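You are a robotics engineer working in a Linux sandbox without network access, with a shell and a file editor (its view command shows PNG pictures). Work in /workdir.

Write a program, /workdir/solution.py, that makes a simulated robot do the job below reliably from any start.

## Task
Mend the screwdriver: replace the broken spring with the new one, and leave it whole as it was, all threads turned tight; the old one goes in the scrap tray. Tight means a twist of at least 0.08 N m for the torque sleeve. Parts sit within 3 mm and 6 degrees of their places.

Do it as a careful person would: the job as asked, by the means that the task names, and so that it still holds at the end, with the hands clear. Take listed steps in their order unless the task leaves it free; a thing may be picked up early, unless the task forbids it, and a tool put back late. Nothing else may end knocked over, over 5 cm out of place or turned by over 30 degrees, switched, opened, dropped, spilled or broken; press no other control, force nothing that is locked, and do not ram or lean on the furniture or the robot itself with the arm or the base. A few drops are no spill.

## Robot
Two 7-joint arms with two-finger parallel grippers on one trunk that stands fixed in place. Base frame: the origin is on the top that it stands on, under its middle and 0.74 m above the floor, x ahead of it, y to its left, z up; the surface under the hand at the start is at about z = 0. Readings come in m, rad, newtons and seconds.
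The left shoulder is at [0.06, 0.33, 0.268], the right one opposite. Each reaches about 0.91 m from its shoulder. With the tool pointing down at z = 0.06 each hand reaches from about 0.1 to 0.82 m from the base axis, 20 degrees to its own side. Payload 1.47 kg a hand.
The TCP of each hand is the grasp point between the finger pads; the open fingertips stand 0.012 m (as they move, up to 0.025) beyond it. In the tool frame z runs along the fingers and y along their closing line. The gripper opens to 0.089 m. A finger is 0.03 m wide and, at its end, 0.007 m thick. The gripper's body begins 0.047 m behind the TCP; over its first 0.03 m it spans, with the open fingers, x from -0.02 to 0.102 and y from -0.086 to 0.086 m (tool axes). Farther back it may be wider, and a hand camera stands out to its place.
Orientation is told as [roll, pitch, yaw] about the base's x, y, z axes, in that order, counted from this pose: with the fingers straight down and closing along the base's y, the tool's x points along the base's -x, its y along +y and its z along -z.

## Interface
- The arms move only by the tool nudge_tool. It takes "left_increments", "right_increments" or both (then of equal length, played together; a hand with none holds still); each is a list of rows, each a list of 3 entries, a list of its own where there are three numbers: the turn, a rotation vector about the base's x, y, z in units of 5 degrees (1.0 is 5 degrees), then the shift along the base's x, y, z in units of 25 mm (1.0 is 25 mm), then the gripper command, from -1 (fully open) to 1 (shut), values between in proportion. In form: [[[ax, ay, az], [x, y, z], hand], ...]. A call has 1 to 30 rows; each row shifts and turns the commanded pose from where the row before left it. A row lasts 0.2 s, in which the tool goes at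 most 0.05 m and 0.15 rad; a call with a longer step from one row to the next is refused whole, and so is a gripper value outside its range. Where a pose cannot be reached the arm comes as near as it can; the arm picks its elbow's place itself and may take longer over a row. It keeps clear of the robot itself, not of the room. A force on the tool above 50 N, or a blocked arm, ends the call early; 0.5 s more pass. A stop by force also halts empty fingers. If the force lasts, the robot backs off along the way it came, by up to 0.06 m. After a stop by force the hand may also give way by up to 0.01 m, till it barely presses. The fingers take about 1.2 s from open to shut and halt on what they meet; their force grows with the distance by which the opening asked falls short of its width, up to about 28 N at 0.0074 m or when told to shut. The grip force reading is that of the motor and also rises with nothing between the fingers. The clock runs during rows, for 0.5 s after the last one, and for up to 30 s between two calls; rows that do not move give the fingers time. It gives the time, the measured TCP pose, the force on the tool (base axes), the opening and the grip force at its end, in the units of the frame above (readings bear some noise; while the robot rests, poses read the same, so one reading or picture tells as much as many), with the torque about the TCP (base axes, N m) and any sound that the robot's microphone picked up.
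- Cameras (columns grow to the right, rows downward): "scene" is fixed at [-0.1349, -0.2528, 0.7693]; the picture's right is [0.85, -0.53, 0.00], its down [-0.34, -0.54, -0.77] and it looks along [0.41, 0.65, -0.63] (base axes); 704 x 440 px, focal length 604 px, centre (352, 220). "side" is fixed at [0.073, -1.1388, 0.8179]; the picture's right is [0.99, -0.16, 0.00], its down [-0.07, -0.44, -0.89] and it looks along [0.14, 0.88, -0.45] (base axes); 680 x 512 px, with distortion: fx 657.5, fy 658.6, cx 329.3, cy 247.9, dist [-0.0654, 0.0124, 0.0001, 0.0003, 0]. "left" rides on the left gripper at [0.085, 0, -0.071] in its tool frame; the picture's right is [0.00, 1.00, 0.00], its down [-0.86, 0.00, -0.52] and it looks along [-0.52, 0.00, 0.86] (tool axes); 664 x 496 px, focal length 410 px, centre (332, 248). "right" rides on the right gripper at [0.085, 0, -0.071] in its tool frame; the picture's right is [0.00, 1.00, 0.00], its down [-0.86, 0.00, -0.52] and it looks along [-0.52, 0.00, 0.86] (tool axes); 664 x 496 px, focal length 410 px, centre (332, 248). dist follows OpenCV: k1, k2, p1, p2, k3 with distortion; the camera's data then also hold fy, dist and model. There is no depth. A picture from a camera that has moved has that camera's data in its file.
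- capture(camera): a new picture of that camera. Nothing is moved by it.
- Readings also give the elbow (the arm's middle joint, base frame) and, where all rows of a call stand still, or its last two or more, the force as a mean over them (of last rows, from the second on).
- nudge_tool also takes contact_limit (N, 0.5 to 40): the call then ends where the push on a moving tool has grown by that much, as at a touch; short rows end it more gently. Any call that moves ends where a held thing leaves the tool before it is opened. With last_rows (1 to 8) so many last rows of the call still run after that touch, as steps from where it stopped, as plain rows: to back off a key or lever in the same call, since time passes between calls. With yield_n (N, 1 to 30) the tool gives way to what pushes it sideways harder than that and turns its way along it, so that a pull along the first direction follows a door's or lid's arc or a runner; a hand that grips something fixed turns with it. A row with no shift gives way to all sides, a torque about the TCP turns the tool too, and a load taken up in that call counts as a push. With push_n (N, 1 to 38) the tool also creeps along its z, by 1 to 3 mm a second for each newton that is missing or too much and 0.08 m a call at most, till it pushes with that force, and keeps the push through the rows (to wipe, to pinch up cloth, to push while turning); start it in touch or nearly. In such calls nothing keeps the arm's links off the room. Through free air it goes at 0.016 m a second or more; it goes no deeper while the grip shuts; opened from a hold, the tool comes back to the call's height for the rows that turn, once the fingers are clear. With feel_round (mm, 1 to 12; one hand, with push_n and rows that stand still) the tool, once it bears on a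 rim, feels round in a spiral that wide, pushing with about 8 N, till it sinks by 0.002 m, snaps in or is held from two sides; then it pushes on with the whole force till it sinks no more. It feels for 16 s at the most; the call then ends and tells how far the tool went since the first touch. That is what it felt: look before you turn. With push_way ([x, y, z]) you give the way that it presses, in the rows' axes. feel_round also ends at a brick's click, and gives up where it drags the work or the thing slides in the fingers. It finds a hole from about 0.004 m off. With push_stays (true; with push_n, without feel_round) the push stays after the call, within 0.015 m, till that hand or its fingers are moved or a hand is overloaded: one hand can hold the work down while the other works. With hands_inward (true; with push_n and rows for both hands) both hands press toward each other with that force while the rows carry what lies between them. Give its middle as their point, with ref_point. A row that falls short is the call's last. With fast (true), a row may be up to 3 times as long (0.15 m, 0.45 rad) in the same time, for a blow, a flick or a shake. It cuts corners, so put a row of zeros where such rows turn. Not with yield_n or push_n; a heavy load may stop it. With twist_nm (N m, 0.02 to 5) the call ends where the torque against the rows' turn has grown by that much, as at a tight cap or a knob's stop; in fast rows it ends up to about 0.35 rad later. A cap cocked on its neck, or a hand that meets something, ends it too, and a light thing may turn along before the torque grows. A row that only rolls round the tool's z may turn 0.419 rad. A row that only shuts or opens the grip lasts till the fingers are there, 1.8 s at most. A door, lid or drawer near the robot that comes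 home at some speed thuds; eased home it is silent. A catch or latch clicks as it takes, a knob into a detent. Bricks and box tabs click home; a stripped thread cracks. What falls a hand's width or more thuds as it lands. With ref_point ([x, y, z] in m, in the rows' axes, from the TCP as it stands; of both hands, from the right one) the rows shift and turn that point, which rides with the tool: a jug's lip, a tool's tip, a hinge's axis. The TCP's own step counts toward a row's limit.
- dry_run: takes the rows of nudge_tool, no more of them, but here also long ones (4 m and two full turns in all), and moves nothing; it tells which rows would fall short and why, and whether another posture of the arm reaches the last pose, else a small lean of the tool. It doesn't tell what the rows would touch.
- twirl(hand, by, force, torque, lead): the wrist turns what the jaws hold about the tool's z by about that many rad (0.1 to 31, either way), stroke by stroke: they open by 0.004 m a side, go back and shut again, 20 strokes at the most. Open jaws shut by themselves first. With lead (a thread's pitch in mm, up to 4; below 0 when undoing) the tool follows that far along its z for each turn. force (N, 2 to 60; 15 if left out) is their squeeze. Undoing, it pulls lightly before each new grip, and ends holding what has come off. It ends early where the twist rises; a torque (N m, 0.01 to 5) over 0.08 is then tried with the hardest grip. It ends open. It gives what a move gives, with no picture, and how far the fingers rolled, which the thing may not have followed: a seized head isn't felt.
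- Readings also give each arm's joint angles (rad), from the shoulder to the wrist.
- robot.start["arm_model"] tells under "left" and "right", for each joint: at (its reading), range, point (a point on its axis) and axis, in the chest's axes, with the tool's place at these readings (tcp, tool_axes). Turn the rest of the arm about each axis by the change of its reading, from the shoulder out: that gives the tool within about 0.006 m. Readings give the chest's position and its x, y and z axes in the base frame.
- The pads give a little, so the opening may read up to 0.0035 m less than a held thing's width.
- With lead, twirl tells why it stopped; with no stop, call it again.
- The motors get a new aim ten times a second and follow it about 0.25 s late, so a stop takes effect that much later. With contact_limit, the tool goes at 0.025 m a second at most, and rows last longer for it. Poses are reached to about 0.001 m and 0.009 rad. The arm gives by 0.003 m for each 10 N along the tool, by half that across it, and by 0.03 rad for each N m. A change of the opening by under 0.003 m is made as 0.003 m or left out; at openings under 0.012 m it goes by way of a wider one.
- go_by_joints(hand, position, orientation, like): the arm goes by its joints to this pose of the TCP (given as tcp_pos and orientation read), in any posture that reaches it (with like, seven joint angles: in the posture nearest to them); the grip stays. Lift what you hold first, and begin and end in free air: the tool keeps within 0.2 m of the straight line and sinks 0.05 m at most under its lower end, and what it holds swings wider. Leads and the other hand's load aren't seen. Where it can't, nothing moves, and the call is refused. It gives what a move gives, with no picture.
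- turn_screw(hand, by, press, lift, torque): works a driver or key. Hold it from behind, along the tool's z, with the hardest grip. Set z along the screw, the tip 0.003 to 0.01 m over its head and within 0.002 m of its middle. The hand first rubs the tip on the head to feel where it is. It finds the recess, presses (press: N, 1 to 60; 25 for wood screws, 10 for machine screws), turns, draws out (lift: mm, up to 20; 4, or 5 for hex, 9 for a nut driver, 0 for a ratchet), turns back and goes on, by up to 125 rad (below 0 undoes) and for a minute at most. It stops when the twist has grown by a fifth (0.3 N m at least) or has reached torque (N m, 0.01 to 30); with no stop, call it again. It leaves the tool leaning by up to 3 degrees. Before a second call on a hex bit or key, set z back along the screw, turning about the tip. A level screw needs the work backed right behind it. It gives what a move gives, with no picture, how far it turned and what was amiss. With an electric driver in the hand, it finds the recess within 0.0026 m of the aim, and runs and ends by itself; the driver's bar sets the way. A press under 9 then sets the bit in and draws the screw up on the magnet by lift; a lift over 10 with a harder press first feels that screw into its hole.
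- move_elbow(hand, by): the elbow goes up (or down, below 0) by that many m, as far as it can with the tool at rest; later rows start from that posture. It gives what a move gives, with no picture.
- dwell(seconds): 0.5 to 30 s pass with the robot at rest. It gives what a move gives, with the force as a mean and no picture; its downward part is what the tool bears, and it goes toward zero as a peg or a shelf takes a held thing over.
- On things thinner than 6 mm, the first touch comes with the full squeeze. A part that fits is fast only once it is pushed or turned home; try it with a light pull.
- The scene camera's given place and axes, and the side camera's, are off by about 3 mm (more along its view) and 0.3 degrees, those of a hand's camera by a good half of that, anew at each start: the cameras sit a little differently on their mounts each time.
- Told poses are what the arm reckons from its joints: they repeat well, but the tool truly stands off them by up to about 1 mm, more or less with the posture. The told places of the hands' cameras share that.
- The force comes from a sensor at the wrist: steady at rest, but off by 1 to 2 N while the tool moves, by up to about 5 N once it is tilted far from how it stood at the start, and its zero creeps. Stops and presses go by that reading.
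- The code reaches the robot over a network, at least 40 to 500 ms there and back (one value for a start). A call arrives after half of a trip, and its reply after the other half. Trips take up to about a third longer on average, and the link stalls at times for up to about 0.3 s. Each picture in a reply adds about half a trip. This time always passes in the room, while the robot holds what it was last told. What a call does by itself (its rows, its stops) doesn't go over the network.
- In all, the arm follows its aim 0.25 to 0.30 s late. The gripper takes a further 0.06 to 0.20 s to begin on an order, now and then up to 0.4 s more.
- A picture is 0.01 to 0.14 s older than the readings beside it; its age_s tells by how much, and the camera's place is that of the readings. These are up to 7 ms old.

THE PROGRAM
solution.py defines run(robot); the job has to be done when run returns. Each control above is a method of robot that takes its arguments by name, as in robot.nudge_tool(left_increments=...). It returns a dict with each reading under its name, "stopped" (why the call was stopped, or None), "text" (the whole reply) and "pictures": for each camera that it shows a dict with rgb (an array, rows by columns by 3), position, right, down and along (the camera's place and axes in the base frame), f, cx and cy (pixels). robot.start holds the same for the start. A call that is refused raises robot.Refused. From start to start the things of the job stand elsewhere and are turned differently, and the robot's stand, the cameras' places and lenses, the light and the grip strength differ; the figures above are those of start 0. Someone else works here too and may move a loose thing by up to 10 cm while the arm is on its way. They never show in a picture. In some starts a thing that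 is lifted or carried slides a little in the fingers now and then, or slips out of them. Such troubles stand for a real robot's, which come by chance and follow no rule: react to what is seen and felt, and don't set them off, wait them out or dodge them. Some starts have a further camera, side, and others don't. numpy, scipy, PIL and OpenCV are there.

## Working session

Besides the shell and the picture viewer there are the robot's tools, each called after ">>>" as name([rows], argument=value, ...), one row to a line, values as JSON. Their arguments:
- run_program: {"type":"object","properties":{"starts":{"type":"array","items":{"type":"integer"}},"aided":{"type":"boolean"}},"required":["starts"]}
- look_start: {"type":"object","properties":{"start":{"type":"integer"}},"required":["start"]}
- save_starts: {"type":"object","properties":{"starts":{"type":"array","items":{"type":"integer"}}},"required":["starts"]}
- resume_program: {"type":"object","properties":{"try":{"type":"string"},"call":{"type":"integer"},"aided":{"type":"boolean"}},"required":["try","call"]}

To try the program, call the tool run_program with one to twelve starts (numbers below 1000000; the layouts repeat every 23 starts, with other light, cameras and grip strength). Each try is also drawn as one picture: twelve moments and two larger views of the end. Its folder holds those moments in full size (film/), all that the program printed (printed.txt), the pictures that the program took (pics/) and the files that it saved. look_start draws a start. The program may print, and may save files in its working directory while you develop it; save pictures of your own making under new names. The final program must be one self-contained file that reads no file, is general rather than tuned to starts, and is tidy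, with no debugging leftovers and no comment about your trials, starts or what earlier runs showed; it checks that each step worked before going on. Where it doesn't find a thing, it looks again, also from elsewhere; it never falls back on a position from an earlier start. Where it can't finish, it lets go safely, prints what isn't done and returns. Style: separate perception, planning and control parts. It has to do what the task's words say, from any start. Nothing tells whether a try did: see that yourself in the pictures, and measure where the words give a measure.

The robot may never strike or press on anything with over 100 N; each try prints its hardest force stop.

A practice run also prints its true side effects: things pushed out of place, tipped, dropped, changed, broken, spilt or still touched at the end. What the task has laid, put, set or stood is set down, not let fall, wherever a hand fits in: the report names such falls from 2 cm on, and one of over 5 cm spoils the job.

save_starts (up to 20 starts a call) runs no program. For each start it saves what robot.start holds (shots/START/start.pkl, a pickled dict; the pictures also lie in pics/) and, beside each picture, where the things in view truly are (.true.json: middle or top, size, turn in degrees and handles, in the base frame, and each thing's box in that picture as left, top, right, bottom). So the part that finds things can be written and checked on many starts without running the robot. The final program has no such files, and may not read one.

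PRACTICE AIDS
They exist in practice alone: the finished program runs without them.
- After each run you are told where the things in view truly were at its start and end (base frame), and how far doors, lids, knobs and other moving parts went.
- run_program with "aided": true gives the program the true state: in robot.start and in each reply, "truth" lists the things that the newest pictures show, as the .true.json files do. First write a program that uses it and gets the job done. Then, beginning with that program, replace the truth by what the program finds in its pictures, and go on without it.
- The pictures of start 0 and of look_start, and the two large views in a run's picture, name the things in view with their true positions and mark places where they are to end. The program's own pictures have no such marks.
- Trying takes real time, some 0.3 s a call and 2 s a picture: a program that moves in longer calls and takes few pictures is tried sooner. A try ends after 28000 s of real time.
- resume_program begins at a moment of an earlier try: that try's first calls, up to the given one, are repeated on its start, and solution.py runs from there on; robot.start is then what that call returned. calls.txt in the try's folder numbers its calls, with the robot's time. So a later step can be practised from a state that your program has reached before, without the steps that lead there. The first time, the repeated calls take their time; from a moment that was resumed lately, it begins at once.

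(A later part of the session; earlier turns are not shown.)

View /workdir/tmp/a.png

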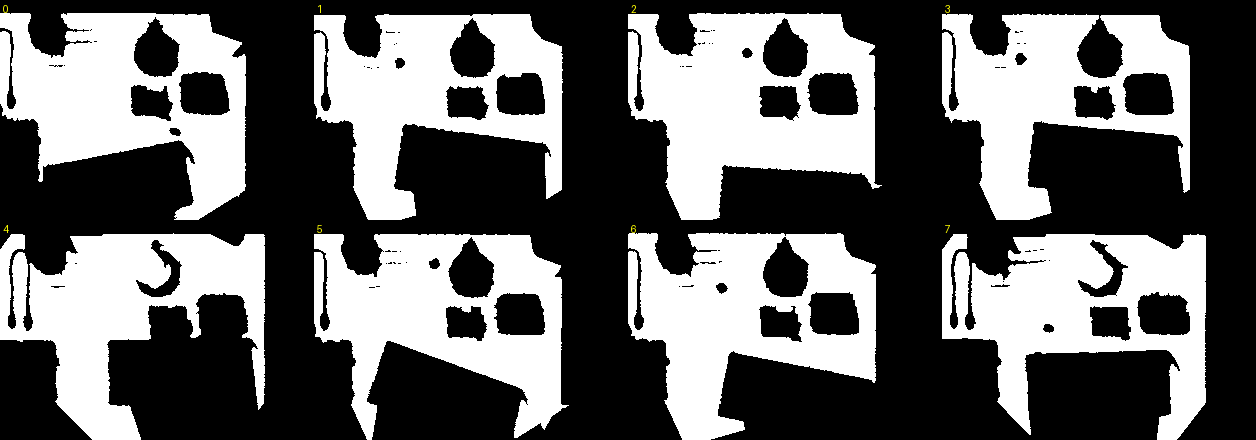

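```bash
cd /workdir && ls -la . src dev && cat src/a_base.py
```

```text
.:
total 48
drwxr-xr-x  9 agent agent 4096 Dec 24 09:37 .
drwxr-xr-x 22 root  root  4096 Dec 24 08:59 ..
drwxr-xr-x  2 agent agent 4096 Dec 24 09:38 dev
drwxr-xr-x  2 agent agent 4096 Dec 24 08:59 pics
drwxr-xr-x 19 agent agent 4096 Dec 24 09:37 runs
drwxr-xr-x 25 agent agent 4096 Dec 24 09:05 shots
-rw-r--r--  1 agent agent 5362 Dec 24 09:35 solution.py
drwxr-xr-x  2 agent agent 4096 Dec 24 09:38 src
drwxr-xr-x  3 agent agent 4096 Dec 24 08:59 start0
drwxr-xr-x  2 agent agent 4096 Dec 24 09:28 tmp

dev:
total 48
drwxr-xr-x 2 agent agent 4096 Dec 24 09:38 .
drwxr-xr-x 9 agent agent 4096 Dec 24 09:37 ..
-rw-r--r-- 1 agent agent  883 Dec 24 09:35 exp1.py
-rw-r--r-- 1 agent agent 4479 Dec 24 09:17 lib0.py
-rw-r--r-- 1 agent agent  588 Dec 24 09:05 mont.py
-rw-r--r-- 1 agent agent  608 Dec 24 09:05 summ.py
-rw-r--r-- 1 agent agent  362 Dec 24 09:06 t1.py
-rw-r--r-- 1 agent agent 3005 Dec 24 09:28 t2.py
-rw-r--r-- 1 agent agent  694 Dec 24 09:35 t3.py
-rw-r--r-- 1 agent agent 1977 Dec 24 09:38 t4.py
-rwxr-xr-x 1 agent agent  734 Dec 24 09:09 v.py

src:
total 36
drwxr-xr-x 2 agent agent  4096 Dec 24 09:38 .
drwxr-xr-x 9 agent agent  4096 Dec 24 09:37 ..
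-rw-r--r-- 1 agent agent  5556 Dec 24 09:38 a_base.py
-rw-r--r-- 1 agent agent 17449 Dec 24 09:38 b_perception.py
"""Replace the clutch spring of a cordless screwdriver that stands in a holder.

From the bottom up, the spindle carries a spring, a thrust ring and, screwed on
over both, the torque sleeve.  The program unscrews the sleeve, takes off ring and
broken spring, lays that in the scrap tray, and builds the clutch up again round
the new spring.

Sections: geometry and part data, perception, planning, control, the job.
Lengths are in metres, angles in radians; the bench top is z = 0.
"""
from dataclasses import dataclass, field, replace
from functools import cached_property, lru_cache

import cv2
import numpy as np
from scipy.ndimage import map_coordinates
from scipy.optimize import least_squares
from scipy.spatial.transform import Rotation

# =============================================================================
# Geometry
# =============================================================================

X, Y, UP = np.eye(3)
FINGERS_DOWN = np.diag([-1.0, 1.0, -1.0])


def unit(vector):
    return vector / np.linalg.norm(vector, axis=-1, keepdims=True)


def wrap(angle):
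    return (angle + np.pi) % (2 * np.pi) - np.pi


def heading(vector):
    return np.arctan2(vector[1], vector[0])


def level(angle):
    """The horizontal unit vector with this heading."""
    return np.array([np.cos(angle), np.sin(angle), 0.0])


def at_height(point, z):
    return np.array([point[0], point[1], z])


def apart(a, b):
    """Horizontal distance."""
    return float(np.hypot(a[0] - b[0], a[1] - b[1]))


def turn(vector):
    """The matrix of a rotation vector."""
    return cv2.Rodrigues(np.asarray(vector, float))[0]


def turn_between(start, end):
    return Rotation.from_matrix(end @ start.T).as_rotvec()


def tool_axes(side, tilt=0.0):
    """Tool axes with the camera toward the heading `side`; a positive tilt raises the camera."""
    return turn(UP * (side + np.pi)) @ FINGERS_DOWN @ turn(Y * tilt)


@dataclass(frozen=True, eq=False)
class Pose:
    pos: np.ndarray
    axes: np.ndarray

    def to_world(self, points):
        return self.pos + np.asarray(points) @ self.axes.T

    def to_local(self, points):
        return (np.asarray(points) - self.pos) @ self.axes

    def shifted(self, vector):
        return Pose(self.pos + vector, self.axes)

    def toward(self, other, share):
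        return Pose(self.pos + share * (other.pos - self.pos),
                    turn(share * turn_between(self.axes, other.axes)) @ self.axes)

    @property
    def side(self):
        return wrap(heading(self.axes[:, 1]) + np.pi / 2)

    @property
    def tilt(self):
        return np.arctan2(self.axes[2, 0], -self.axes[2, 2])


FULL_OPENING = 0.089
FINGER_HALF_WIDTH = 0.015
HAND_CAMERA = np.array([0.085, 0.0, -0.071])


def finger_reach(opening):
    """How far the fingertips stand beyond the TCP; they swing on 55 mm links."""
    return np.sqrt(0.0547 ** 2 - (opening / 2 - 0.0095) ** 2) - 0.0297


# =============================================================================
# The things of the job
# =============================================================================


@dataclass(frozen=True)
class Part:
    """A cylindrical part of the clutch."""
    name: str
    colour: str
    radius: float
    height: float
    seat: float     # height of its foot when it rests loose on the screwdriver
    bare: float     # how much of it the fingertips leave free above its foot


SLEEVE = Part("torque sleeve", "black", 0.018, 0.045, 0.158, 0.009)
RING = Part("thrust ring", "yellow", 0.0117, 0.009, 0.184, 0.0015)
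OLD_SPRING = Part("broken spring", "rust", 0.0102, 0.020, 0.164, 0.003)
NEW_SPRING = Part("new spring", "blue", 0.0102, 0.020, 0.164, 0.003)

SLEEVE_TIGHT = 0.152        # height of the sleeve's foot when it is screwed home
BAND_ABOVE_FOOT = 0.003     # the orange band round the sleeve
BIT_TIP = 0.219
PLATE_HALF = np.array([0.044, 0.044, 0.004])
SOCKET_HALF = np.array([0.032, 0.032, 0.019])
TRAY_HALF = np.array([0.06, 0.05, 0.015])
TRAY_FLOOR = 0.004
LEAFLET_SIZE = np.array([0.193, 0.42, 0.265])     # leaning back, wide, high


@dataclass(frozen=True, eq=False)
class Placing:
    """Where a part is: its middle and its axis, from foot to top."""
    part: Part
    centre: np.ndarray
    axis: np.ndarray = field(default_factory=UP.copy)

    @classmethod
    def standing(cls, part, spot, floor):
        return cls(part, at_height(spot, floor + part.height / 2))

    @property
    def upright(self):
        return self.axis[2] > 0.7

    @property
    def lying(self):
        return abs(self.axis[2]) <= 0.7

    @property
    def lowest(self):
        steep = min(abs(self.axis[2]), 1.0)
        return self.centre[2] - self.part.height / 2 * steep - self.part.radius * np.sqrt(1 - steep ** 2)

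    def circle(self, above_foot, count=48):
        first = unit(np.cross(self.axis, X if abs(self.axis[2]) > 0.7 else UP))
        angles = np.linspace(0, 2 * np.pi, count, endpoint=False)[:, None]
        spokes = np.cos(angles) * first + np.sin(angles) * np.cross(self.axis, first)
        return self.centre + (above_foot - self.part.height / 2) * self.axis + self.part.radius * spokes

    def rims(self, count=48):
        return np.vstack([self.circle(0.0, count), self.circle(self.part.height, count)])

    def into(self, tool):
        """The same placing, told in the tool's frame."""
        return Placing(self.part, tool.to_local(self.centre), self.axis @ tool.axes)

    def out_of(self, tool):
        return Placing(self.part, tool.to_world(self.centre), tool.axes @ self.axis)
```

```bash
cd /workdir && cat src/b_perception.py
```

```text
# =============================================================================
# Perception
# =============================================================================

# Middle and half width of the hue in degrees, least saturation, least value.
COLOURS = {
    "blue": (228, 17, 0.42, 0.08),
    "yellow": (47, 12, 0.48, 0.15),
    "orange": (38, 14, 0.45, 0.20),
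    "rust": (20, 11, 0.42, 0.10),
    "red": (358, 11, 0.50, 0.10),
    "teal": (196, 15, 0.45, 0.08),
}

CELL = 0.003
GRID = np.stack(np.meshgrid(np.arange(-0.1, 0.7, CELL), np.arange(-0.8, 0.8, CELL), 0.0,
                            indexing="ij"), axis=-1)[:, :, 0]
COMPASS = np.array([level(angle)[:2] for angle in np.linspace(0, 2 * np.pi, 40, endpoint=False)])


def on_grid(chart, points):
    """Look up a chart of the bench at these points."""
    cells = np.rint((np.asarray(points)[..., :2] - GRID[0, 0, :2]) / CELL).astype(int)
    return chart[cells[..., 0].clip(0, chart.shape[0] - 1), cells[..., 1].clip(0, chart.shape[1] - 1)]


def grid_distance(point):
    return np.linalg.norm(GRID[..., :2] - point[:2], axis=-1)


def room_within(chart):
    """For each cell of a region, its distance from the region's border."""
    return CELL * cv2.distanceTransform(chart.astype(np.uint8), cv2.DIST_L2, 5)


def disc(radius):
    return cv2.getStructuringElement(cv2.MORPH_ELLIPSE, (2 * int(round(radius)) + 1,) * 2)


def largest_region(mask):
    count, labels, stats, _ = cv2.connectedComponentsWithStats(mask.astype(np.uint8), connectivity=4)
    return labels == 1 + np.argmax(stats[1:, cv2.CC_STAT_AREA]) if count > 1 else labels > 0


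def pixels_of(mask):
    return np.argwhere(mask)[:, ::-1].astype(float)


def extent(pixels):
    """How far a shape reaches in each direction of the picture: its convex outline."""
    return (pixels @ COMPASS.T).max(axis=0)


class View:
    """A picture with its camera."""

    def __init__(self, picture, tool=None, mount_error=np.zeros(3)):
        self.rgb = cv2.GaussianBlur(np.asarray(picture["rgb"], np.float32) / 255, (0, 0), 0.7)
        self.tool = tool
        self.pos = np.array(picture["position"], float) + (tool.axes @ mount_error if tool else 0.0)
        self.axes = Rotation.from_matrix(
            np.column_stack([picture[key] for key in ("right", "down", "along")])).as_matrix()
        self.focal = np.array([picture["f"], picture.get("fy", picture["f"])])
        self.centre = np.array([picture["cx"], picture["cy"]]) - 0.5
        self.radial = np.array(picture.get("dist", [0.0, 0.0]))[:2]
        self._masks = {}

    def _stretch(self, flat):
        square = np.minimum((flat ** 2).sum(axis=-1, keepdims=True), 2.0)
        return 1 + self.radial[0] * square + self.radial[1] * square ** 2

    def project(self, points):
        local = (points - self.pos) @ self.axes
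        flat = local[..., :2] / np.maximum(local[..., 2:], 1e-3)
        return flat * self._stretch(flat) * self.focal + self.centre

    def rays(self, pixels):
        flat = bent = (pixels - self.centre) / self.focal
        for _ in range(3):
            flat = bent / self._stretch(flat)
        return unit(np.concatenate([flat, np.ones_like(flat[..., :1])], axis=-1)) @ self.axes.T

    def on_plane(self, pixels, z):
        rays = self.rays(pixels)
        return self.pos + rays * (z - self.pos[2]) / np.minimum(rays[..., 2:], -1e-3)

    def scale(self, point):
        """Pixels per metre at this point."""
        return self.focal[0] / max((point - self.pos) @ self.axes[:, 2], 0.02)

    def shows(self, points):
        pixels = self.project(points)
        return bool(np.all((pixels > 1) & (pixels < np.array(self.rgb.shape[1::-1]) - 2)))

    def sample(self, image, points, outside=0.0):
        pixels = self.project(points)
        return map_coordinates(np.asarray(image, np.float32), [pixels[..., 1], pixels[..., 0]],
                               order=1, cval=outside)

    def silhouette(self, points, margin=0.0):
        mask = np.zeros(self.rgb.shape[:2], np.uint8)
        hull = cv2.convexHull(np.rint(self.project(points)).clip(-5000, 5000).astype(np.int32))
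        cv2.fillConvexPoly(mask, hull, 1)
        if margin:
            cv2.polylines(mask, [hull], True, 1, 1 + int(2 * margin * self.scale(points.mean(axis=0))))
        return mask > 0

    @cached_property
    def hsv(self):
        return np.moveaxis(cv2.cvtColor(self.rgb, cv2.COLOR_RGB2HSV), -1, 0)

    @cached_property
    def grey_level(self):
        """The brightness of the bench: the darker share of what has no colour."""
        _, saturation, value = self.hsv
        greys = value[(saturation < 0.25) & (value > 0.35 * np.percentile(value, 90))]
        return float(np.percentile(greys, 35)) if greys.size else 0.5

    def mask(self, colour):
        if colour not in self._masks:
            hue, saturation, value = self.hsv
            if colour == "black":
                found = (value < 0.55 * self.grey_level) & (saturation * value < 0.07)
            else:
                middle, spread, least_saturation, least_value = COLOURS[colour]
                found = ((np.abs((hue - middle + 180) % 360 - 180) < spread)
                         & (saturation > least_saturation) & (value > least_value))
            self._masks[colour] = found
        return self._masks[colour]


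# ---- The workplace ----------------------------------------------------------


def facing_side(view, spots, radius, heights, angles):
    """Points on the camera's side of upright cylinders that stand at these spots."""
    bearing = np.arctan2(view.pos[1] - spots[:, 1], view.pos[0] - spots[:, 0])[:, None] + np.array(angles)
    x, y = spots[:, :1] + radius * np.cos(bearing), spots[:, 1:2] + radius * np.sin(bearing)
    return np.concatenate([np.stack([x, y, np.full_like(x, z)], axis=-1) for z in heights], axis=1)


def find_screwdriver(views):
    """The spot where an orange band sits between a teal body and a black sleeve, or None."""
    band = SLEEVE_TIGHT + BAND_ABOVE_FOOT

    def share(view, colour, spots, heights, angles):
        points = facing_side(view, spots, SLEEVE.radius, heights, angles)
        return view.sample(view.mask(colour), points).mean(axis=1)

    def likeness(view, spots):
        return (share(view, "teal", spots, (0.06, 0.08, 0.1, 0.12, 0.13), (-0.7, 0, 0.7))
                * share(view, "black", spots, (0.168, 0.178, 0.188), (-0.9, 0, 0.9)))

    best, best_score = None, 0.3
    for view in views:
        spots = view.on_plane(pixels_of(view.mask("orange")), band)
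        spots = spots[np.linalg.norm(spots, axis=1) < 1.0] * (1, 1, 0)
        if not len(spots):
            continue
        spots += SLEEVE.radius * unit(spots - at_height(view.pos, 0.0))
        scores = likeness(view, spots) * share(view, "orange", spots, (band,), np.linspace(-1, 1, 7))
        scores *= sum(likeness(other, spots) for other in views)
        if scores.max() > best_score:
            best, best_score = spots[scores.argmax()], scores.max()
    return best


def bare_bench(view):
    """Chart of where this view shows the empty bench: its largest plain grey region."""
    brightness = np.log(cv2.GaussianBlur(view.rgb.mean(axis=2), (0, 0), 1.2) + 0.05)
    slope = np.hypot(*np.gradient(brightness))
    plain = (slope < 0.018) & (cv2.blur(view.hsv[1], (5, 5)) < 0.25) & ~view.mask("black")
    region = largest_region(cv2.morphologyEx(plain.astype(np.uint8), cv2.MORPH_OPEN, disc(2)))
    region = cv2.morphologyEx(region.astype(np.uint8), cv2.MORPH_CLOSE, disc(2))
    return view.sample(cv2.dilate(region, disc(2)), GRID) > 0.5


def find_leaflet(views, bare):
    """The middle of the leaflet's foot edge, with x toward its back, or None."""
    paper, seen = np.zeros((2,) + bare.shape, np.float32)
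    for view in views:
        red, _, blue = np.moveaxis(cv2.GaussianBlur(view.rgb, (0, 0), 1.0) + 0.02, -1, 0)
        creaminess = np.where(view.hsv[1] < 0.35, np.log(red) + 3 * np.log(red / blue), -9.0)
        chart = view.sample(creaminess, GRID, np.nan)
        shown = ~np.isnan(chart)
        if (shown & bare).any():
            paper += shown & (chart > np.median(chart[shown & bare]) + 0.35)
            seen += shown & (view.sample(view.mask("black"), GRID) < 0.5)
    paper = (paper / np.maximum(seen, 1)).clip(0, 1)
    half = int(LEAFLET_SIZE[1] / 2 / CELL) + 8
    steps = CELL * np.stack(np.mgrid[-half:half + 1, -half:half + 1], axis=-1)
    best, best_score = None, 0.3
    for facing in np.radians(np.arange(-50, 51, 1.5)):
        behind, along = steps @ level(facing)[:2], steps @ level(facing + np.pi / 2)[:2]
        edge = np.clip(behind / CELL, -1, 1) * (np.abs(behind) < 0.014) * (np.abs(along) < LEAFLET_SIZE[1] / 2)
        scores = cv2.filter2D(paper, -1, (edge / edge.clip(0).sum()).astype(np.float32))
        if scores.max() > best_score:
            best_score = scores.max()
            best = Pose(GRID.reshape(-1, 3)[scores.argmax()], turn(UP * facing))
    return best


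def find_holder(spot, bare):
    """The holder's square plate round this spot, turned so that it covers the least bare bench."""
    corners = np.array([[x, y, 0.0] for x in np.linspace(-1, 1, 31) for y in np.linspace(-1, 1, 31)])
    poses = [Pose(at_height(spot, 0.0), turn(UP * angle)) for angle in np.radians(np.arange(-45, 45, 1.5))]
    return min(poses, key=lambda pose: on_grid(bare, pose.to_world(corners * (PLATE_HALF + 0.008))).sum())


def tray_outline(tray):
    rounding = 0.012
    rim = np.c_[np.sign(COMPASS.round(6)) * (TRAY_HALF[:2] - rounding) + rounding * COMPASS, np.zeros(len(COMPASS))]
    return tray.to_world(np.vstack([rim, rim + 2 * TRAY_HALF[2] * UP]))


def find_tray(views):
    """The red tray's pose, from the view in which its outline fits best, or None."""
    best, best_misfit = None, 0.004
    for view in views:
        pixels = pixels_of(largest_region(view.mask("red")))
        if len(pixels) < 200:
            continue
        outline, middle = extent(pixels) + 0.5, view.on_plane(pixels.mean(axis=0), TRAY_HALF[2])

        def tray(values):
            return Pose(at_height(values, 0.0), turn(UP * values[2]))

        for angle in np.radians([0, 45, 90, 135]):
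            fit = least_squares(lambda values: extent(view.project(tray_outline(tray(values)))) - outline,
                                [middle[0], middle[1], angle], loss="cauchy", f_scale=2.0,
                                x_scale=[0.01, 0.01, 0.2], max_nfev=30)
            misfit = np.percentile(np.abs(fit.fun), 70) / view.scale(middle)
            if misfit < best_misfit:
                best, best_misfit = tray(fit.x), misfit
    return best


# ---- The parts --------------------------------------------------------------


def band_rays(view, placing, margin):
    """Rays to the sleeve's orange band, sought near this placing, or None."""
    zone = placing.rims() if margin > 0.01 else placing.circle(BAND_ABOVE_FOOT)
    beside_black = cv2.dilate(view.mask("black").astype(np.uint8), disc(1 + 0.004 * view.scale(placing.centre)))
    pixels = pixels_of(view.mask("orange") & view.silhouette(zone, margin) & (beside_black > 0))
    return view.rays(pixels[::1 + len(pixels) // 400]) if len(pixels) >= 25 else None


def band_misfit(eye, rays, placing):
    """By how much each ray misses the band's middle line, on the side that faces the eye."""
    band = placing.circle(BAND_ABOVE_FOOT, 72)
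    spokes = unit(band - band.mean(axis=0))
    sights = unit(band - eye)
    facing = (spokes * sights).sum(axis=1) < 0.1
    band, sights = band[facing], sights[facing]
    nearest = (rays @ sights.T).argmax(axis=1)
    across = unit(np.cross(sights, np.cross(placing.axis, spokes[facing])))[nearest]
    misses = (rays - sights[nearest]) * np.linalg.norm(band - eye, axis=1)[nearest, None]
    sideways = (misses * across).sum(axis=1)
    beyond_end = (np.linalg.norm(misses - sideways[:, None] * across, axis=1) - 0.001).clip(0)
    return np.copysign(np.hypot(sideways, beyond_end), sideways)


def centre_on_band(views, spot):
    """From views of the tight sleeve round the tool's axis: its spot and the camera's mounting error."""
    sleeve = Placing.standing(SLEEVE, spot, SLEEVE_TIGHT)
    sights = [(view, band_rays(view, sleeve, 0.008)) for view in views]
    if any(rays is None for _, rays in sights):
        return None

    def misfit(values):
        placing = Placing.standing(SLEEVE, spot[:2] + values[:2], SLEEVE_TIGHT)
        misses = [band_misfit(view.pos + view.tool.axes @ values[2:], rays, placing) for view, rays in sights]
        return np.concatenate(misses + [values[2:] * 0.5])

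    fit = least_squares(lambda mm: 1e3 * misfit(mm / 1e3), np.zeros(5), loss="soft_l1", f_scale=1.5)
    if np.median(np.abs(fit.fun)) > 1.2:
        return None
    return at_height(spot[:2] + fit.x[:2] / 1e3, 0.0), fit.x[2:] / 1e3


class Trace:
    """What one view shows of a part near a guess: the sleeve's band, or another part's outline."""

    def __init__(self, view, guess, margin):
        self.view, self.rays, self.outline = view, None, None
        if guess.part is SLEEVE:
            self.rays = band_rays(view, guess, margin)
            return
        scale = view.scale(guess.centre)
        mask = (view.mask(guess.part.colour) & view.silhouette(guess.rims(), margin)).astype(np.uint8)
        mask = cv2.morphologyEx(mask, cv2.MORPH_OPEN, disc(1))
        pixels = pixels_of(largest_region(cv2.dilate(mask, disc(1 + 0.0015 * scale))) & (mask > 0))
        if len(pixels) > 0.6 * (guess.part.radius * scale) ** 2:
            self.outline = extent(pixels) + 0.3

    def __bool__(self):
        return self.rays is not None or self.outline is not None

    def misfit(self, placing):
        if self.rays is not None:
            return band_misfit(self.view.pos, self.rays, placing) * np.sqrt(len(COMPASS) / len(self.rays))
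        return (extent(self.view.project(placing.rims())) - self.outline) / self.view.scale(placing.centre)

    def doubt(self, placing):
        """The mean misfit; for the sleeve also how much of its side fails to be black."""
        doubt = float(np.sqrt((self.misfit(placing) ** 2).sum() / len(COMPASS)))
        if self.rays is not None:
            side = np.vstack([placing.circle(height, 24) for height in (0.012, 0.02, 0.03, 0.04)])
            body = self.view.silhouette(side) & ~self.view.silhouette(placing.circle(SLEEVE.height))
            doubt += 0.003 * (1 - self.view.mask("black")[body].mean()) if body.any() else 0.003
        return doubt


def fit_placing(traces, guess, height_doubt):
    """Shift the guess, and turn it if it lies, till it fits the traces."""
    def placing(values):
        swing = values[3] / 20 if guess.lying else 0.0
        return Placing(guess.part, guess.centre + values[:3] / 1e3, turn(UP * swing) @ guess.axis)

    def misfit(values):
        misses = [1e3 * trace.misfit(placing(values)) for trace in traces]
        return np.concatenate(misses + [[1e-3 * values[2] / height_doubt, 0.01 * values[3]]])

    return placing(least_squares(misfit, np.zeros(4), diff_step=None, max_nfev=25, xtol=1e-3).x)


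def doubt_of(traces, placing):
    return max(trace.doubt(placing) for trace in traces)


def confirm_part(views, guess, height_doubt=0.0003, margin=0.009):
    """The part's exact placing if the views show it about as guessed, else None."""
    traces = [Trace(view, guess, margin) for view in views]
    if not all(traces):
        return None
    placing = fit_placing(traces, guess, height_doubt)
    fits = doubt_of(traces, placing) < (0.0018 if guess.part is SLEEVE else 0.0009)
    return placing if fits and np.linalg.norm(placing.centre - guess.centre) < margin else None


def recognise_part(views, part, spot, floor):
    """The placing of a part that stands, lies or is upside down near this spot, or None."""
    guesses = [Placing.standing(part, spot, floor)]
    traces = [trace for trace in (Trace(view, guesses[0], 0.025) for view in views) if trace]
    if not traces:
        return None
    if part is SLEEVE:
        guesses.append(replace(guesses[0], axis=-UP))
    for angle in np.arange(0, 2 * np.pi if part is SLEEVE else np.pi, np.pi / 4):
        guesses.append(Placing(part, at_height(spot, floor + part.radius), level(angle)))
    best = min((fit_placing(traces, guess, 0.001) for guess in guesses), key=lambda fit: doubt_of(traces, fit))
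    fits = doubt_of(traces, best) < (0.0022 if part is SLEEVE else 0.0014)
    return best if fits and abs(best.lowest - floor) < 0.012 else None


def likely_spots(views, part, region):
    """Spots of the region that show a patch of the part's colour and size, the likeliest first."""
    core = disc(0.8 * part.radius / CELL).astype(np.float32)
    reach = np.hypot(part.radius, part.height / 2)
    steps = CELL * np.hypot(*np.mgrid[-25:26, -25:26])
    surround = ((steps > 1.6 * reach) & (steps < 1.6 * reach + 0.012)).astype(np.float32)
    scores = np.zeros(region.shape, np.float32)
    for view in views:
        chart = view.sample(view.mask(part.colour), GRID + UP * part.height / 2)
        patch = cv2.filter2D(chart, -1, core / core.sum()) - 2 * cv2.filter2D(chart, -1, surround / surround.sum())
        scores += patch.clip(0) * region
    spots = []
    while scores.max() > 0.25 and len(spots) < 4:
        spots.append(GRID.reshape(-1, 3)[scores.argmax()])
        scores[grid_distance(spots[-1]) < 2.5 * reach] = 0
    return spots
```

```bash
cd /workdir && cat dev/lib0.py && cat dev/t4.py && cat dev/v.py && cat dev/mont.py
```

```text
import numpy as np, pickle, time
from scipy.spatial.transform import Rotation as Rot
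R0=np.diag([-1.,1.,-1.])
def R_of(rpy): return Rot.from_euler('xyz',rpy).as_matrix()@R0
def rpy_of(R): return Rot.from_matrix(R@R0).as_euler('xyz')
def rot(ax,a): return Rot.from_rotvec(np.asarray(ax,float)*a).as_matrix()
class Arm:
    def __init__(s,start,hand):
        m=start['arm_model'][hand]; c=np.array(start['chest position'])
        s.at=np.array(m['at']); s.rng=np.array(m['range']); s.pt=np.array(m['point'])+c
        s.ax=np.array(m['axis']); s.ax/=np.linalg.norm(s.ax,axis=1)[:,None]
        s.tcp=np.array(m['tcp'])+c; s.R=np.array(m['tool_axes']).T
    def fk(s,q):
        R=np.eye(3);t=np.zeros(3);P=[];A=[]
        for i in range(7):
            P.append(R@s.pt[i]+t);A.append(R@s.ax[i])
            Ri=rot(s.ax[i],q[i]-s.at[i]); t=t+R@(s.pt[i]-Ri@s.pt[i]); R=R@Ri
        return R@s.tcp+t,R@s.R,np.array(P),np.array(A)
    def ik(s,p,R,q):
        q=np.array(q,float)
        for _ in range(100):
            p1,R1,P,A=s.fk(q)
            e=np.r_[p-p1,0.2*Rot.from_matrix(R@R1.T).as_rotvec()]
            if np.linalg.norm(e)<1e-4: return q
            J=np.vstack([np.cross(A,p1-P).T,0.2*A.T])
            dq=J.T@np.linalg.solve(J@J.T+1e-4*np.eye(6),e)
            dq*=min(1,0.3/np.abs(dq).max())
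            q=np.clip(q+dq,s.rng[:,0],s.rng[:,1])
        return None
class Ctl:
    def __init__(s,robot):
        s.r=robot; s.last=robot.start; s.grip={'left':-1.,'right':-1.}
    def pose(s,h): return np.array(s.last[h+'_tcp_pos']),R_of(s.last[h+'_orientation'])
    def rows(s,h,p,R=None,step=0.03,astep=0.14,g=None):
        p0,Ra=s.pose(h); R=Ra if R is None else R
        d=np.array(p)-p0; w=Rot.from_matrix(R@Ra.T).as_rotvec()
        n=int(max(1,np.ceil(np.linalg.norm(d)/step),np.ceil(np.linalg.norm(w)/astep)))
        g=s.grip[h] if g is None else g
        return [[list(np.degrees(w)/5/n),list(d/0.025/n),g]]*n
    def show(s,h,tag=''):
        l=s.last
        print(tag,'t',l['time'],h,l[h+'_tcp_pos'],l[h+'_orientation'],'F',l[h+'_force'],'M',l[h+'_moment'],'gap',l[h+'_finger_gap'],l[h+'_gripper_force'],'q',l[h+'_joint angles'],'STOP' if l['stopped'] else '',l['stopped'] or '', {k:v for k,v in l.items() if not k.startswith(('left_','right_','chest')) and k not in('time','text','pictures','stopped','truth','arm_model')})
    def nudge(s,h,rows,**kw):
        for i in range(0,len(rows),30):
            s.last=s.r.nudge_tool(**{h+'_increments':rows[i:i+30]},**kw)
            if s.last['stopped']: break
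        s.grip[h]=rows[-1][2]
        return s.last
    def move(s,h,p,R=None,step=0.03,g=None,tag='move',astep=0.14,**kw):
        s.nudge(h,s.rows(h,p,R,step,astep,g=g),**kw); s.show(h,tag); return s.last
    def hand(s,h,g,n=1):
        s.nudge(h,[[[0,0,0],[0,0,0],g]]*n); s.show(h,'hand')
    def dry(s,h,p,R):
        r=s.r.dry_run(**{h+'_increments':s.rows(h,p,R,10,10)}); print('DRY',h,np.round(p,3),np.round(rpy_of(R),2),r['text'][:600])
    def joints(s,h,p,R,like=None):
        kw={} if like is None else {'like':[float(x) for x in like]}
        try:
            s.last=s.r.go_by_joints(hand=h,position=[float(x) for x in p],orientation=[float(x) for x in rpy_of(R)],**kw); s.show(h,'joints'); return True
        except s.r.Refused as e: print('REFUSED',e); return False
def G(w): return 1-2*w/0.089
CAM=np.array([0.085,0,-0.071])
def look_pose(cam,target,flip=False):
    a=np.array(target,float)-cam; a/=np.linalg.norm(a)
    r=np.cross([0,0,1.],a); r/=np.linalg.norm(r)
    if flip: r=-r
    d=np.cross(a,r)
    Ct=np.array([[0,1,0],[-0.855,0,-0.5186],[-0.5186,0,0.855]]).T
    R=np.c_[r,d,a]@Ct.T
    R=Rot.from_matrix(R).as_matrix()
    return np.array(cam)-R@CAM,R
def truth(r,names=('spring','sleeve','nut','screwdriver','ring','collar')):
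    for t in r.get('truth',[]) if not isinstance(r.get('truth'),dict) else r['truth']['things']:
        if any(n in t['name'] for n in names): print('   T',t)
import builtins
_log=open('log.txt','w')
def print(*a,**k): builtins.print(*a,file=_log,flush=True)
def brief(s,h,tag=''):
    l=s.last
    print(tag,l['time'],l[h+'_tcp_pos'],l[h+'_orientation'],'F',l.get(h+'_mean force',l[h+'_force']),'M',l[h+'_moment'],'g',l[h+'_finger_gap'],l[h+'_gripper_force'],'q',np.round(l[h+'_joint angles'],1).tolist(),l['stopped'] or '', [v for k,v in l.items() if not k.startswith(('left_','right_','chest')) and k not in('time','text','pictures','stopped','truth','arm_model')])
Ctl.show=brief
import sys,pickle,json,time,glob; sys.path.insert(0,'/workdir/dev')
for f in ('a_base','b_perception'): exec(open(f'/workdir/src/{f}.py').read())
from mont import *
np.set_printoptions(precision=1,suppress=True)
out=[]
for s in range(23):
    st=pickle.load(open(f'/workdir/shots/{s}/start.pkl','rb'));T={t['name']:t for t in json.load(open(f'/workdir/shots/{s}/pics/000_scene.true.json'))['things']}
    r=find_screwdriver([View(p) for k,p in st['pictures'].items() if k!='side'])
    out.append(None if r is None else round(1e3*apart(r,T['torque sleeve']['centre'])))
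print(out)
ims=[]
for s in (3,5,8,9,12,17,20,21):
    D=pickle.load(open(f'/workdir/runs/009_start{s}/D.pkl','rb'));T={t['name']:t for r,_ in D for t in r['truth']}
    V=[View(list(r['pictures'].values())[0],Pose(np.array(l['left_tcp_pos']),Rotation.from_euler('xyz',l['left_orientation']).as_matrix()@FINGERS_DOWN)) for r,l in D]
    t0=time.time()
    sp=find_screwdriver(V[:3]);bare=np.any([bare_bench(v) for v in V[:3]],0);lf=find_leaflet(V[:3],bare);tr=find_tray(V[:3]);ho=find_holder(sp,bare)
    c=np.array(T['torque sleeve']['centre']);L=T['clutch leaflet'];tt=T['scrap tray'];ns=np.array(T['new spring']['centre'])
    a=confirm_part([V[4]],Placing.standing(SLEEVE,sp,.152));cb=centre_on_band(V[5:],a.centre)
    ls=likely_spots(V[:4],NEW_SPRING,cv2.dilate(bare.astype(np.uint8),disc(12))>0);rp=recognise_part(V[:3],NEW_SPRING,ls[0],0)
    print(s,'sd',(sp-c)[:2]*1e3,(a.centre-c)[:2]*1e3,(cb[0]-c)[:2]*1e3,cb[1]*1e3,'leaf',(lf.to_world([.0965,0,0])-L['centre'])[:2]*1e3,round(np.degrees(heading(lf.axes[:,0]))-90-L['yaw'],1),'tray',(tr.pos-tt.get('top',tt.get('centre')))[:2]*1e3,round(np.degrees(heading(tr.axes[:,0]))),'hold',round(np.degrees(heading(ho.axes[:,0]))),'spr',len(ls),(ls[0]-ns)[:2]*1e3,rp and ((rp.centre-ns)*1e3).round(1).tolist(),rp and rp.axis[2],round(time.time()-t0,1))
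    ims.append(Image.fromarray((bare[:220,220:]*255).astype(np.uint8)))
mont(ims,'/workdir/tmp/a.png',4)
#!/usr/bin/env python3
"""v.py RUN pattern cols width [crop l t r b]"""
import sys,glob,os,re
sys.path.insert(0,'/workdir/dev')
from mont import mont
from PIL import Image
run=sorted(glob.glob('/workdir/runs/*'),key=lambda f:int(os.path.basename(f).split('_')[0]))[-1] if sys.argv[1]=='L' else glob.glob('/workdir/runs/%03d_*'%int(sys.argv[1]))[0]
fs=[f for f in sorted(glob.glob(run+'/pics/*.png')+glob.glob(run+'/*.png')+glob.glob(run+'/film/*.png')) if re.search(sys.argv[2],f[len(run)+1:])]
ims=[Image.open(f).convert('RGB') for f in fs]
if len(sys.argv)>5: ims=[i.crop(tuple(map(int,sys.argv[5:9]))) for i in ims]
mont(ims,'/workdir/tmp/a.png',int(sys.argv[3]),int(sys.argv[4]),[os.path.basename(f) for f in fs]); print(len(fs))
import sys
from PIL import Image, ImageDraw
def mont(files,out,cols=3,w=None,labels=None):
    ims=[Image.open(f).convert('RGB') if isinstance(f,str) else f for f in files]
    if w: ims=[i.resize((w,int(i.height*w/i.width)),Image.LANCZOS) for i in ims]
    W=max(i.width for i in ims);H=max(i.height for i in ims)
    rows=(len(ims)+cols-1)//cols
    M=Image.new('RGB',(W*cols,H*rows))
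    for k,i in enumerate(ims):
        M.paste(i,(W*(k%cols),H*(k//cols)))
        ImageDraw.Draw(M).text((W*(k%cols)+3,H*(k//cols)+3),str(labels[k] if labels else k),fill=(255,255,0))
    M.save(out)
```

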